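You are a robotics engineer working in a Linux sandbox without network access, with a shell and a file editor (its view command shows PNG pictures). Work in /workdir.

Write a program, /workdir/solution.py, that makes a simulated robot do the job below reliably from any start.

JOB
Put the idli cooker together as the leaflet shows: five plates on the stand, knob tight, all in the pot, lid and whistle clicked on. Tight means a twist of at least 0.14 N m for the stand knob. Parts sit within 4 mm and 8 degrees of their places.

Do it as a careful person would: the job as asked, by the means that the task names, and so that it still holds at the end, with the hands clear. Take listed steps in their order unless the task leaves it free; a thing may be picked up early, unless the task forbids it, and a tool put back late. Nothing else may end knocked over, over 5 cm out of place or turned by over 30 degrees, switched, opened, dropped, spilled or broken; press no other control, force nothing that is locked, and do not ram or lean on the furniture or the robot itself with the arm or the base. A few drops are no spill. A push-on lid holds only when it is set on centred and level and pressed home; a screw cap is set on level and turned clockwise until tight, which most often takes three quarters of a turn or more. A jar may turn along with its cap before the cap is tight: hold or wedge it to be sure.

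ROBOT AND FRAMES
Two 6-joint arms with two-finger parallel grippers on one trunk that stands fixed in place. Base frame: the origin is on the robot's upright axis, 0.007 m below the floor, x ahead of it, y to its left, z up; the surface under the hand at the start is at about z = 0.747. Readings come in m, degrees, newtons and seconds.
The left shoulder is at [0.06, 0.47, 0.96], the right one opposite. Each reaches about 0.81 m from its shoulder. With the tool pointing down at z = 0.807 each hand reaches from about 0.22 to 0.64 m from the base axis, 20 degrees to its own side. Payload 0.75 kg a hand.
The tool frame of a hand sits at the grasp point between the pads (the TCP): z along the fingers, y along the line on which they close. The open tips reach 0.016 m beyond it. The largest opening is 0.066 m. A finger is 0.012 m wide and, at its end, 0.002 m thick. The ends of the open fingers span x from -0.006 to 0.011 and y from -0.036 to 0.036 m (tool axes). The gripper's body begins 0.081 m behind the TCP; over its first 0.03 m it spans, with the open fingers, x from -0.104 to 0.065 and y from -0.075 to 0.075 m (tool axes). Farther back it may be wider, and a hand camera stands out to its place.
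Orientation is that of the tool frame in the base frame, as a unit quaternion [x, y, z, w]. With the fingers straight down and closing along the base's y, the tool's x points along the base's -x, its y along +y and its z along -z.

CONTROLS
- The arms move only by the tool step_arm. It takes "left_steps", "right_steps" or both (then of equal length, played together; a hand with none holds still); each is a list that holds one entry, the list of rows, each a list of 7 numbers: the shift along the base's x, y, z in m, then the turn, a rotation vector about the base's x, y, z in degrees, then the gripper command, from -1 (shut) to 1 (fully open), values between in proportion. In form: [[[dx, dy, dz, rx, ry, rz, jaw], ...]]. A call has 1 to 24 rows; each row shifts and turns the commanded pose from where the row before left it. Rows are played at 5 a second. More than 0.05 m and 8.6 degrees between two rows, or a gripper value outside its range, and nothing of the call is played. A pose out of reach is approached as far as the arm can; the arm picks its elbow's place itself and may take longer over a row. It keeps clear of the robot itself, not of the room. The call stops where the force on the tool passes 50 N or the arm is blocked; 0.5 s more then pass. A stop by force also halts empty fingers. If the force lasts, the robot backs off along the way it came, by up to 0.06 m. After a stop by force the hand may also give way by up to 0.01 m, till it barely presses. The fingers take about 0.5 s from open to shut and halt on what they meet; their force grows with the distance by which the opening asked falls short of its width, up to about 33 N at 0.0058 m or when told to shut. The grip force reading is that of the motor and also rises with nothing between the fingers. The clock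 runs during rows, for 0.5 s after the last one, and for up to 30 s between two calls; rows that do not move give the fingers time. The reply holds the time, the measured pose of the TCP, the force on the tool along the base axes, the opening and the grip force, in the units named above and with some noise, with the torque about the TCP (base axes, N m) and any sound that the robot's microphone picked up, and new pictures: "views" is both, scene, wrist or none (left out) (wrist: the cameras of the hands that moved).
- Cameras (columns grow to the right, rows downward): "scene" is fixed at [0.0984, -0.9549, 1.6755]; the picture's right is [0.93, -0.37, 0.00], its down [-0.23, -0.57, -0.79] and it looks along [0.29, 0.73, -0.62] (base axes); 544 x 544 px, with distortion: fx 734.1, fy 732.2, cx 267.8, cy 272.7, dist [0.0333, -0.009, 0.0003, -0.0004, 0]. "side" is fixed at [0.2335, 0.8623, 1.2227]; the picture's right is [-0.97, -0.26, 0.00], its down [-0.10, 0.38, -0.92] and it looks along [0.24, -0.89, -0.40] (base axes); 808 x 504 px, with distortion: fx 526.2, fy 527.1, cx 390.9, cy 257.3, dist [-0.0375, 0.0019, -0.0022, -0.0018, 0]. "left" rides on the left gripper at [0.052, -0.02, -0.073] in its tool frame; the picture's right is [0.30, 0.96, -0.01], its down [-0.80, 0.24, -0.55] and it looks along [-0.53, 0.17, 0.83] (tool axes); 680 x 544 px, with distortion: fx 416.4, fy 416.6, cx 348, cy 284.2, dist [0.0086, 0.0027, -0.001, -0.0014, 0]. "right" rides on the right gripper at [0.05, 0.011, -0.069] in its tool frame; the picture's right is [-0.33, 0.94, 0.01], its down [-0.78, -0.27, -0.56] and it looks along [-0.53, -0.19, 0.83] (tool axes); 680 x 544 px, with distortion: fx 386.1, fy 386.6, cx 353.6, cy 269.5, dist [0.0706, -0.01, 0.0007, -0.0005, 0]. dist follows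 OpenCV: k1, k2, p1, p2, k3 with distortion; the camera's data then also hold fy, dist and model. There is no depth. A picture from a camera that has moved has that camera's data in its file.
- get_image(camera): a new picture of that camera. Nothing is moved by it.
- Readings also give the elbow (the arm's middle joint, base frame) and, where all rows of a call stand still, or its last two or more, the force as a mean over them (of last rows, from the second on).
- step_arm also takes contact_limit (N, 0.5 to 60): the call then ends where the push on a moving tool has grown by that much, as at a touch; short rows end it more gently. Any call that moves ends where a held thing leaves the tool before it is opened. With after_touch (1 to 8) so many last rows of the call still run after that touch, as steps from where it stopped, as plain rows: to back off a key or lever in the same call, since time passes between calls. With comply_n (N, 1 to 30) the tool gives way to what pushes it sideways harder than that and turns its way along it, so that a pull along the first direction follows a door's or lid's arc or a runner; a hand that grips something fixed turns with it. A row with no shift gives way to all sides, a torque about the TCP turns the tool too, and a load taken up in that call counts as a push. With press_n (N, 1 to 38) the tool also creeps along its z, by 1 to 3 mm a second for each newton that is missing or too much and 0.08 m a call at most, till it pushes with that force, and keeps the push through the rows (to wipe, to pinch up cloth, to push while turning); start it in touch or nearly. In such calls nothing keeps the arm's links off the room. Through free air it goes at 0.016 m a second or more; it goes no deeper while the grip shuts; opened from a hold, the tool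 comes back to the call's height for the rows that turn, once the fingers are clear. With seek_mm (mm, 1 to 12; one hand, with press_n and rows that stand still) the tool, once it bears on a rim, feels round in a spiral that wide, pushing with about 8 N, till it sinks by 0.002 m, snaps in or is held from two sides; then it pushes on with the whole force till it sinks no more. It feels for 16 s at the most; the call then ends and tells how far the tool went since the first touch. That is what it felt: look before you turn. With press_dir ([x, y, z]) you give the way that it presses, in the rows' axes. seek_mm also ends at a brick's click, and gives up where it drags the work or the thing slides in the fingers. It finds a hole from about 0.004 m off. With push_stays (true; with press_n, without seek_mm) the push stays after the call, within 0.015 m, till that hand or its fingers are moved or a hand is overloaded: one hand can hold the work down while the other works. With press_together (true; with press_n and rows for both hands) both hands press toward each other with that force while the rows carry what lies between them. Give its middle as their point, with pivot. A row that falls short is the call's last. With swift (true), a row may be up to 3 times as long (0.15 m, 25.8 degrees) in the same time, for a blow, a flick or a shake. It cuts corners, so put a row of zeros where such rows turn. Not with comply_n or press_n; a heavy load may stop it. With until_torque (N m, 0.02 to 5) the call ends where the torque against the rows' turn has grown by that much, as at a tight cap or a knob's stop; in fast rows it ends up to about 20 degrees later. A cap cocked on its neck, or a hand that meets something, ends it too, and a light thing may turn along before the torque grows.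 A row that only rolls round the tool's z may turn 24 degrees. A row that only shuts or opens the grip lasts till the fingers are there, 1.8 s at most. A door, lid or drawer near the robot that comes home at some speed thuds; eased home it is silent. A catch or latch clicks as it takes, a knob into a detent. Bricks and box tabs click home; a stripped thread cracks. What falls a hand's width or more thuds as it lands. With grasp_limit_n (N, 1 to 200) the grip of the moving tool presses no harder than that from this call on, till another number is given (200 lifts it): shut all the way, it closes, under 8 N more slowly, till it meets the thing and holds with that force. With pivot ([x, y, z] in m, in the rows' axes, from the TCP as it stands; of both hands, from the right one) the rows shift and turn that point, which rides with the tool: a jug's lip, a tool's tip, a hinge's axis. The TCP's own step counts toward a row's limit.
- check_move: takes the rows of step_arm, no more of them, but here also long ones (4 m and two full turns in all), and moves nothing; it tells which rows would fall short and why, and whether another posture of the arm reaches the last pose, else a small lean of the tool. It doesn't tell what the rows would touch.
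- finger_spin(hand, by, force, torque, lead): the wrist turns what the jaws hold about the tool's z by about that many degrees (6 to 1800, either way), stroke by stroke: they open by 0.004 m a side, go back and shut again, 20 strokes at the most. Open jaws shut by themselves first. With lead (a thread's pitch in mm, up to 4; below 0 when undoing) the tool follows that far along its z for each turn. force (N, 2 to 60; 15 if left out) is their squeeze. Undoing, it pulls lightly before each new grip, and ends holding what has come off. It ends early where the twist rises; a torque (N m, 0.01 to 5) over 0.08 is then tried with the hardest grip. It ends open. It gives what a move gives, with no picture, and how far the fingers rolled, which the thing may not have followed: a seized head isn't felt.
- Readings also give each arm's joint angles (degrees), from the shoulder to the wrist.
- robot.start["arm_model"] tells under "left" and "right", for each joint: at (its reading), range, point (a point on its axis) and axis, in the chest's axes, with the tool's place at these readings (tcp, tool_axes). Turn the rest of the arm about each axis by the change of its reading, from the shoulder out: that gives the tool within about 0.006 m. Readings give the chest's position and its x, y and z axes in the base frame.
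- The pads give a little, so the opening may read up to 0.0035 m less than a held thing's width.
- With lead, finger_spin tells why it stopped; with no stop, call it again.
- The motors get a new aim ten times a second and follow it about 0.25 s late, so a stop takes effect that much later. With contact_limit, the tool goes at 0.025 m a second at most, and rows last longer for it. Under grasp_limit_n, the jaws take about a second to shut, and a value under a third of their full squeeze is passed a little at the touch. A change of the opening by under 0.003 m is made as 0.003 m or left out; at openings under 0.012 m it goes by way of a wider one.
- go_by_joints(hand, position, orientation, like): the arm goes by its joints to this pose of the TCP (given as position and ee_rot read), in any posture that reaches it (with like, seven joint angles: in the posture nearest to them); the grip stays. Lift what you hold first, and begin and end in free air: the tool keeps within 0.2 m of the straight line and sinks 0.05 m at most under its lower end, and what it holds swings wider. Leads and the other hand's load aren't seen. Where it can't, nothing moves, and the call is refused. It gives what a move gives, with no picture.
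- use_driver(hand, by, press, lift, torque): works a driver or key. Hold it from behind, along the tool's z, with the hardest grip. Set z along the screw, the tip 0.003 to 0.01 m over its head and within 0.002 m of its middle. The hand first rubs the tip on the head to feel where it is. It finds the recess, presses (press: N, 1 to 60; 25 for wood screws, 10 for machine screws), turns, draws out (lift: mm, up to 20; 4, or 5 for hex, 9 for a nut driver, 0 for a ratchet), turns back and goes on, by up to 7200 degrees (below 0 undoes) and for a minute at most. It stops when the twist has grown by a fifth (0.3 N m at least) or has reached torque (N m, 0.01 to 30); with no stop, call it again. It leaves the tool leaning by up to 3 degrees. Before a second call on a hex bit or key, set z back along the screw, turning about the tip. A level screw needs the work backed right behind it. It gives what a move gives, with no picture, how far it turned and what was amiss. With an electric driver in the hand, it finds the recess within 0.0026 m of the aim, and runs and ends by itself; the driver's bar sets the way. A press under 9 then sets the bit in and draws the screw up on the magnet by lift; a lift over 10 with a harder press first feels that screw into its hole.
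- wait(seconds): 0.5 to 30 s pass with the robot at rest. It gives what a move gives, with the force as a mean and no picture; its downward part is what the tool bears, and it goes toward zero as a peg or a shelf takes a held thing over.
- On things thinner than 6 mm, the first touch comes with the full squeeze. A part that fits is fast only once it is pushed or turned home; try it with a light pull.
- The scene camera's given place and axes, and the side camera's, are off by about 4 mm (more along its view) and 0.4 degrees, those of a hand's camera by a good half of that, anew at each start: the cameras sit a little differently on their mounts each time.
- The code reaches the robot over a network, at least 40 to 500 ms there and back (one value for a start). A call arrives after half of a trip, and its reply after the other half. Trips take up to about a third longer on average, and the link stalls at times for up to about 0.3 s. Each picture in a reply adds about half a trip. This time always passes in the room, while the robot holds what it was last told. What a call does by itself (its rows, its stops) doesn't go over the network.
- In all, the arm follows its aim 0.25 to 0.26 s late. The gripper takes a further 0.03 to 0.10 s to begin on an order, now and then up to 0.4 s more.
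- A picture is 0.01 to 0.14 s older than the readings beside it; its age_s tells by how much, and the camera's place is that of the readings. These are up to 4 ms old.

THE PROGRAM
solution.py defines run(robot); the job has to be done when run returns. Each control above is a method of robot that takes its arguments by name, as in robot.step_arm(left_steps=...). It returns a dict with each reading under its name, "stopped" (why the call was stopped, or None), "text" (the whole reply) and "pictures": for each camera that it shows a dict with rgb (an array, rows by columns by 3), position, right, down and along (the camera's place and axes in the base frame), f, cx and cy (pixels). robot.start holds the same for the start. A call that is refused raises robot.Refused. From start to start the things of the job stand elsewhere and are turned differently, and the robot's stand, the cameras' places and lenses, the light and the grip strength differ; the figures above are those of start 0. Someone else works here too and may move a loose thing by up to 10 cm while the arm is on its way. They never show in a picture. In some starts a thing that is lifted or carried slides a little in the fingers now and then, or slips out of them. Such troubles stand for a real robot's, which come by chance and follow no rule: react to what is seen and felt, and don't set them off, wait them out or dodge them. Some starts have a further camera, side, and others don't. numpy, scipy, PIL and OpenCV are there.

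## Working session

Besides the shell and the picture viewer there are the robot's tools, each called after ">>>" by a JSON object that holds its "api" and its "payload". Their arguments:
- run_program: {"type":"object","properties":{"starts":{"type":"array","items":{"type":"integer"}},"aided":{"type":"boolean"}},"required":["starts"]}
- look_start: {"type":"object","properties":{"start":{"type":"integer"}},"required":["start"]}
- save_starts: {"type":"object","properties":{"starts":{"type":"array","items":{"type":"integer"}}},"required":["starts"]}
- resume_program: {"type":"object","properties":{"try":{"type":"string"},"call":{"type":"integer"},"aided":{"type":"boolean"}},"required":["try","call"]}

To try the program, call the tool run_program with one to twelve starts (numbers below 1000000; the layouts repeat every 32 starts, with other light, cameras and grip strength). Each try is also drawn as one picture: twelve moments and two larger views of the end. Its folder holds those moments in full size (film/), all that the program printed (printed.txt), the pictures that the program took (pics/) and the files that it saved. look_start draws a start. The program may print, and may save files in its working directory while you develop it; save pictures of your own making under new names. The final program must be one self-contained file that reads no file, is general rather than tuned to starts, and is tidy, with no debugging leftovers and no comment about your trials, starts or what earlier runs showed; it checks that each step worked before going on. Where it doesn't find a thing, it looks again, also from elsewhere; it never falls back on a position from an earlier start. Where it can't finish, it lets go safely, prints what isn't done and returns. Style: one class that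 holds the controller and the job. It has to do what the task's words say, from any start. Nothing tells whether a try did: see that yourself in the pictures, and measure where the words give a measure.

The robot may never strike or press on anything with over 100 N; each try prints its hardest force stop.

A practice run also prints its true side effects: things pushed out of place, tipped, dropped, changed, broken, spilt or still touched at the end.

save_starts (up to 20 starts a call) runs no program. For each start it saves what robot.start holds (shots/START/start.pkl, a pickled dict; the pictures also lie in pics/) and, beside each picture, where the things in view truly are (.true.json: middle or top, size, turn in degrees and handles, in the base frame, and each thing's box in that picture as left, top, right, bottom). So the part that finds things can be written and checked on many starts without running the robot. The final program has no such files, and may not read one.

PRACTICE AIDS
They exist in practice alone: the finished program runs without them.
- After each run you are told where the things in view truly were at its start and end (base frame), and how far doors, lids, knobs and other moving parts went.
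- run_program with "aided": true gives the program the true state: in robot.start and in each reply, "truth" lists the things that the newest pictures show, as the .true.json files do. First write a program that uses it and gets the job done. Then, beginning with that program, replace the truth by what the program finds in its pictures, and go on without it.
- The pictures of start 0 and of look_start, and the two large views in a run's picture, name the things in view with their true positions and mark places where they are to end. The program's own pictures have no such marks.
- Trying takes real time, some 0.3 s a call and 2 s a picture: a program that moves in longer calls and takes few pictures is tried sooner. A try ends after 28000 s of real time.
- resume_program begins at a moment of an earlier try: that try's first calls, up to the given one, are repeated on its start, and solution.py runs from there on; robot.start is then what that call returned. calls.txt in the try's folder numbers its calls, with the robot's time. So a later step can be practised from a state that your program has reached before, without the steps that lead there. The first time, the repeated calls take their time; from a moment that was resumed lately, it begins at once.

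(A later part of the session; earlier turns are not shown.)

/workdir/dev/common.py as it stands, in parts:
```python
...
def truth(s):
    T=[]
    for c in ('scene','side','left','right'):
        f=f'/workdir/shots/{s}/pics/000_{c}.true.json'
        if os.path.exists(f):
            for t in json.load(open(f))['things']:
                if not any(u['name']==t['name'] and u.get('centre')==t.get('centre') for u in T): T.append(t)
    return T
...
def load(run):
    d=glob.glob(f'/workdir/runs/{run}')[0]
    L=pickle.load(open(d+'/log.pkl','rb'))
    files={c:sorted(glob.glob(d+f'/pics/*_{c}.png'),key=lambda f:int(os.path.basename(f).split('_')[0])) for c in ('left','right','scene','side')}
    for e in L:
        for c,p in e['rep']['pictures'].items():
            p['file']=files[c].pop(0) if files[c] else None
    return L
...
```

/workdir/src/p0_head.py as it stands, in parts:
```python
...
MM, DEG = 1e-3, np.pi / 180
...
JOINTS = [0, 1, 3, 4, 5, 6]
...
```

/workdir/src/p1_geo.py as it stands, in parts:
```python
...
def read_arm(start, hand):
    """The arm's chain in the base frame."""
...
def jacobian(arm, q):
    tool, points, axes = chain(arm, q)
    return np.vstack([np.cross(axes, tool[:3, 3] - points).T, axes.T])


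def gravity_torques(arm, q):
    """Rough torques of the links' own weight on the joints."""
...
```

View /workdir/dev/m0.png

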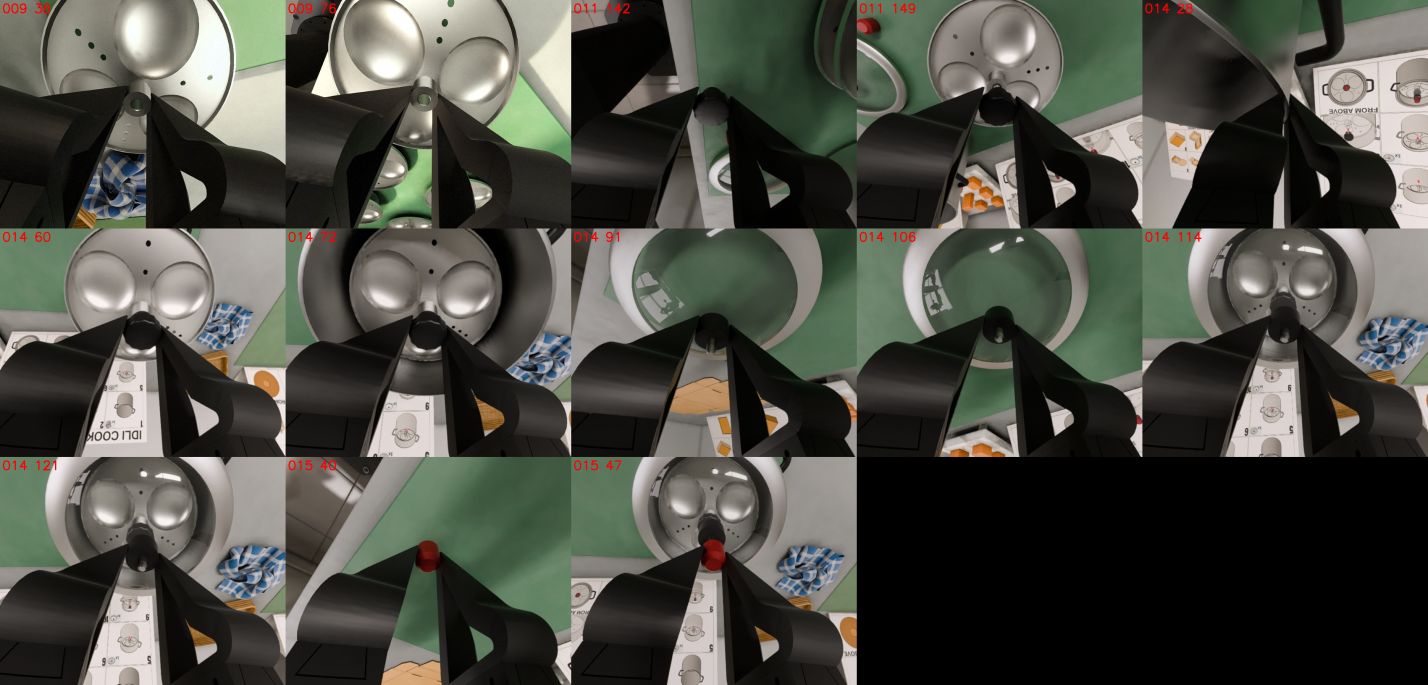

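```bash
cd /workdir/dev && cat > g6.py <<'EOF'
from lib import *
for run in ('008_start1','008_start2','008_start9','009_start5','011_start28','013_start28','014_start28','015_start28'):
    L=load(run); S=load('011_start28')[0]['rep'] if 'arm_model' not in L[0]['rep'] else L[0]['rep']; arm=read_arm(S,'left')
    X=[];Y=[];G=[]
    for e,n in zip(L[1:],L[2:]):
        r=e['rep']
        if e['name']!='step_arm' or 'left_steps' not in e['kw'] or r['stopped'] or 'aim' not in n: continue
        q=np.radians(r['left_joint angles'])[JOINTS]; X.append((n['aim']['left'][0]-q)/DEG); Y.append(-jacobian(arm,q).T@np.r_[r['left_ft_force'],r['left_torque']]); G.append(gravity_torques(arm,q))
    X,Y,G=map(np.array,(X,Y,G)); out=[]
    for j in range(6):
        ok=abs(X[:,j])<8; A=np.c_[X[ok,j],G[ok,j],np.ones(ok.sum())]; c=np.linalg.lstsq(A,Y[ok,j],rcond=1e-6)[0]; out.append('%.2f(%.2f)'%(c[0],np.std(A@c-Y[ok,j])))
    print(run,len(X),*out)
names=set(); rows=[]
for s in range(32):
    T=truth(s); g=lambda n:[t for t in T if t['name']==n]
    names|={t['name'] for t in T}
    try:
        st,p,l=(np.array(g(n)[0]['centre'][:2]) for n in('idli stand','idli pot','idli pot lid'))
        rows.append([norm(st-p),norm(st-l),min(norm(st-t['centre'][:2]) for t in g('idli plate')),norm(p-l),norm(st-[.06,.47])])
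    except IndexError: pass
print(names); print(np.sort(np.array(rows),0)[[0,1,3,len(rows)//2,-3,-1]].T*100)
for s in (0,1,2,5,9,12,20,27,31):
    print(s,[(t['name'][:9],t['centre'],t['size'],t['yaw']) for t in truth(s) if 'leaf' in t['name'] and abs(t['centre'][1]-.15)<.35 and 'size' in t])
EOF
python3 g6.py
```

```text
Traceback (most recent call last):
  File "/workdir/dev/g6.py", line 11, in <module>
    ok=abs(X[:,j])<8; A=np.c_[X[ok,j],G[ok,j],np.ones(ok.sum())]; c=np.linalg.lstsq(A,Y[ok,j],rcond=1e-6)[0]; out.append('%.2f(%.2f)'%(c[0],np.std(A@c-Y[ok,j])))
           ~^^^^^
IndexError: too many indices for array: array is 1-dimensional, but 2 were indexed
```

```bash
cd /workdir/dev && sed -i "s/    X,Y,G=map(np.array,(X,Y,G)); out=\[\]/    if not X: continue\n    X,Y,G=map(np.array,(X,Y,G)); out=[]/" g6.py && python3 g6.py; python3 -c "
from common import *
L=load('011_start28'); print(L[30]['rep']['text'][:900]); print([ (k,v) for k,v in L[30]['rep'].items() if k.startswith('left')])"
```

```text
009_start5 174 0.07(0.43) 1.68(2.79) 1.24(3.49) -0.05(0.20) -0.30(1.94) -0.01(0.05)
011_start28 139 1.40(0.33) 1.92(2.07) 4.49(2.26) -0.11(0.16) -0.84(1.85) 0.00(0.05)
013_start28 72 2.64(0.33) 4.49(1.45) 9.21(1.83) 2.39(0.18) -0.83(0.91) 0.12(0.05)
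014_start28 102 0.68(0.50) 1.26(2.80) 1.86(3.55) -0.02(0.15) -0.25(2.42) 0.03(0.07)
015_start28 50 1.08(0.32) 1.13(1.77) 6.75(1.96) -0.31(0.16) -0.59(1.75) 0.01(0.04)
{'idli pot lid', 'idli plate', 'stand knob', 'green board', 'yellow sweet box right front ear', 'idli cooker leaflet', 'idli pot', 'yellow sweet box inner wall', 'mango sweet', 'idli stand', 'whistle', 'yellow sweet box wall top'}
[[17.98 18.92 19.74 23.62 31.41 33.58]
 [14.71 14.77 17.69 22.12 27.51 30.94]
 [11.5  12.12 12.31 13.71 16.67 19.77]
 [16.4  16.64 17.   19.89 22.6  24.33]
 [45.01 45.26 45.5  55.3  65.24 67.49]]
0 []
1 []
2 []
5 [('idli cook', [0.758, 0.267, 0.877], [0.42, 0.193, 0.265], -90.0)]
9 []
12 []
20 []
27 []
31 []
time: 78.7
left_position: [0.3325, 0.4637, 1.0611]
left_ee_rot: [0.035, 0.999, 0.009, -0.016]
left_ft_force: [12.7, -1.1, 6.7]
left_torque: [-0.05, -0.02, 0.0]
left_width: 0.066
left_gripper_force: 0.0
left_joint angles: [2.1, -15.1, 0.0, 105.9, -1.1, 91.1, -1.9]
left_elbow: [0.0389, 0.4711, 1.2651]
right_position: [0.4207, 0.0729, 0.9171]
right_ee_rot: [-0.306, 0.916, 0.082, 0.246]
right_ft_force: [1.9, 4.8, 6.8]
right_torque: [-0.37, 0.28, -0.1]
right_width: 0.066
right_gripper_force: 0.0
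right_joint angles: [59.8, 47.1, 0.0, 48.7, -13.5, 56.9, 27.5]
right_elbow: [0.1909, -0.2451, 1.1212]
right joints allow a turn about the tool's z of: [140.0, -200.0]
chest position: [0.0, 0.0001, 0.96]
chest axes: [[1.0, 0.0, 0.0], [0.0, 1.0, 0.0], [0.0, 0.0, 1.0]]
[('left_position', [0.3325, 0.4637, 1.0611]), ('left_ee_rot', [0.035, 0.999, 0.009, -0.016]), ('left_ft_force', [12.7, -1.1, 6.7]), ('left_torque', [-0.05, -0.02, 0.0]), ('left_width', 0.066), ('left_gripper_force', 0.0), ('left_joint angles', [2.1, -15.1, 0.0, 105.9, -1.1, 91.1, -1.9]), ('left_elbow', [0.0389, 0.4711, 1.2651])]
```

```bash
cd /workdir/dev && cat > g7.py <<'EOF'
from lib import *
S=load('011_start28')[0]['rep']; arm=read_arm(S,'left')
X=[];Y=[]
for run in ('011_start28','012_start28','013_start28','014_start28','015_start28','016_start28','017_start28'):
    L=load(run); prev=None
    for e,n in zip(L[1:],L[2:]):
        r=e['rep']
        if e['name']=='get_image': continue
        if e['name']!='step_arm' or 'left_steps' not in e['kw'] or r['stopped'] or 'aim' not in n: prev=None; continue
        q=np.radians(r['left_joint angles'])[JOINTS]; cur=(q,(n['aim']['left'][0]-q)/DEG,np.r_[r['left_ft_force'],r['left_torque']],np.array(r['left_position']))
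        if prev and norm(cur[3]-prev[3])<.004 and abs(cur[2][2]-prev[2][2])>8 and abs(q[5]-prev[0][5])<.02:
            X.append(cur[1]-prev[1]); Y.append(-jacobian(arm,q).T@(cur[2]-prev[2]))
            if len(X)%5==0: print(run[:3],X[-1],Y[-1],(cur[2]-prev[2])[:3])
        prev=cur
X,Y=np.array(X),np.array(Y); k=(X*Y).sum(0)/(X*X).sum(0); print(len(X),k,(Y-X*k).std(0),Y.std(0))
EOF
python3 g7.py; python3 - <<'EOF'
import sys; sys.path.insert(0,'/workdir/dev')
from common import *
import glob
for r in sorted(glob.glob('/workdir/runs/00[5789]*')):
    T={}
    for e in pickle.load(open(r+'/log.pkl','rb')):
        for t in e['rep'].get('truth',[]) or []: T[t['name']]=t
    if 'idli cooker leaflet' in T: t=T['idli cooker leaflet']; b=T['green board']; print(r[-8:],t['centre'],t['size'],t['yaw'],b['centre'][:2],b['yaw'])
EOF
```

```text
011 [ 0.27  2.21 -0.09 -0.14  0.23  0.23] [ 0.59  3.53 -0.69 -0.03 -1.89 -0.09] [-7.9  4.  10.6]
013 [-0.1  -0.87 -0.64  0.11  0.61  0.2 ] [ 0.45 -5.43 -6.25  0.25 -1.6   0.06] [ -8.4   8.5 -12.1]
013 [-0.    1.61  0.68 -0.01 -0.39  0.1 ] [-0.33  9.3   7.62 -0.17  1.13  0.05] [ 5.7 -5.6 20.1]
014 [-0.14  2.36 -0.1   0.3  -0.03 -0.11] [ 0.48  3.75 -0.56  0.22 -2.59  0.07] [-6.5  7.  11.1]
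014 [ 0.22 -2.64  0.47 -0.45 -0.07  0.54] [ 0.42  1.62 10.57  0.13  8.46  0.02] [ 25.4 -41.8  -9.5]
015 [ 0.05 -1.81 -0.13 -0.02  0.12 -0.29] [-0.08 -2.87 -0.11 -0.09  1.72 -0.07] [ 6.2 -1.2 -8.6]
015 [-0.23 -2.51  0.18  0.18 -0.37  0.28] [-0.74 -3.08  2.49 -0.12  3.05  0.09] [  7.  -14.3 -11.3]
016 [ 0.03 -2.01  0.05  0.   -0.05 -0.4 ] [ 0.32 -2.87 -0.36 -0.04  1.75 -0.05] [ 5.4  0.  -9. ]
016 [ 0.17 -2.62 -0.21  0.12 -0.19 -0.26] [ 1.1  -4.88 -1.58  0.14  0.82 -0.05] [  3.3  -1.5 -11. ]
017 [ 0.13 -0.02  1.07 -0.08 -0.28  0.21] [0.18 3.75 7.85 0.19 3.54 0.04] [18.1 -1.9  9.1]
017 [ 0.01 -2.24 -0.52  0.28  0.45 -0.25] [ 0.33 -7.79 -3.98  0.26  1.22 -0.03] [  5.1   0.1 -20.3]
017 [ 0.41  0.35  0.02 -0.08  0.02  0.17] [0.17 2.87 3.53 0.17 0.67 0.  ] [ 5.5 -0.3  8.3]
62 [ 1.93  2.15  9.8   0.22 -1.16  0.11] [0.45 3.68 2.73 0.19 3.08 0.05] [0.54 5.36 6.32 0.19 3.1  0.06]
5_start0 [0.823, 0.021, 0.88] [0.42, 0.193, 0.265] -87.0 [0.473, 0.052] -97.0
_start12 [0.844, 0.081, 0.875] [0.42, 0.193, 0.265] -90.0 [0.483, 0.024] -95.0
_start17 [0.812, 0.091, 0.879] [0.42, 0.193, 0.265] -77.0 [0.46, 0.04] -89.0
_start25 [0.834, 0.131, 0.874] [0.42, 0.193, 0.265] -97.0 [0.489, 0.14] -94.0
_start30 [0.848, 0.027, 0.878] [0.42, 0.193, 0.265] -82.0 [0.484, 0.014] -91.0
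5_start4 [0.808, -0.016, 0.881] [0.42, 0.193, 0.265] -93.0 [0.459, 0.001] -95.0
_start19 [0.784, 0.35, 0.876] [0.42, 0.193, 0.265] -82.0 [0.457, 0.25] -86.0
8_start1 [0.833, 0.189, 0.873] [0.42, 0.193, 0.265] -96.0 [0.502, 0.111] -88.0
_start12 [0.844, 0.081, 0.875] [0.42, 0.193, 0.265] -90.0 [0.483, 0.024] -95.0
8_start2 [0.757, 0.087, 0.865] [0.42, 0.193, 0.265] -84.0 [0.445, 0.044] -83.0
_start20 [0.852, 0.132, 0.867] [0.42, 0.193, 0.265] -105.0 [0.491, 0.133] -96.0
_start27 [0.828, 0.225, 0.869] [0.42, 0.193, 0.265] -78.0 [0.464, 0.201] -93.0
_start31 [0.819, 0.014, 0.866] [0.42, 0.193, 0.265] -77.0 [0.465, -0.031] -92.0
8_start5 [0.758, 0.267, 0.877] [0.42, 0.193, 0.265] -90.0 [0.434, 0.187] -83.0
8_start9 [0.818, 0.049, 0.87] [0.42, 0.193, 0.265] -98.0 [0.456, 0.03] -93.0
9_start5 [0.758, 0.267, 0.877] [0.42, 0.193, 0.265] -90.0 [0.434, 0.187] -83.0
```

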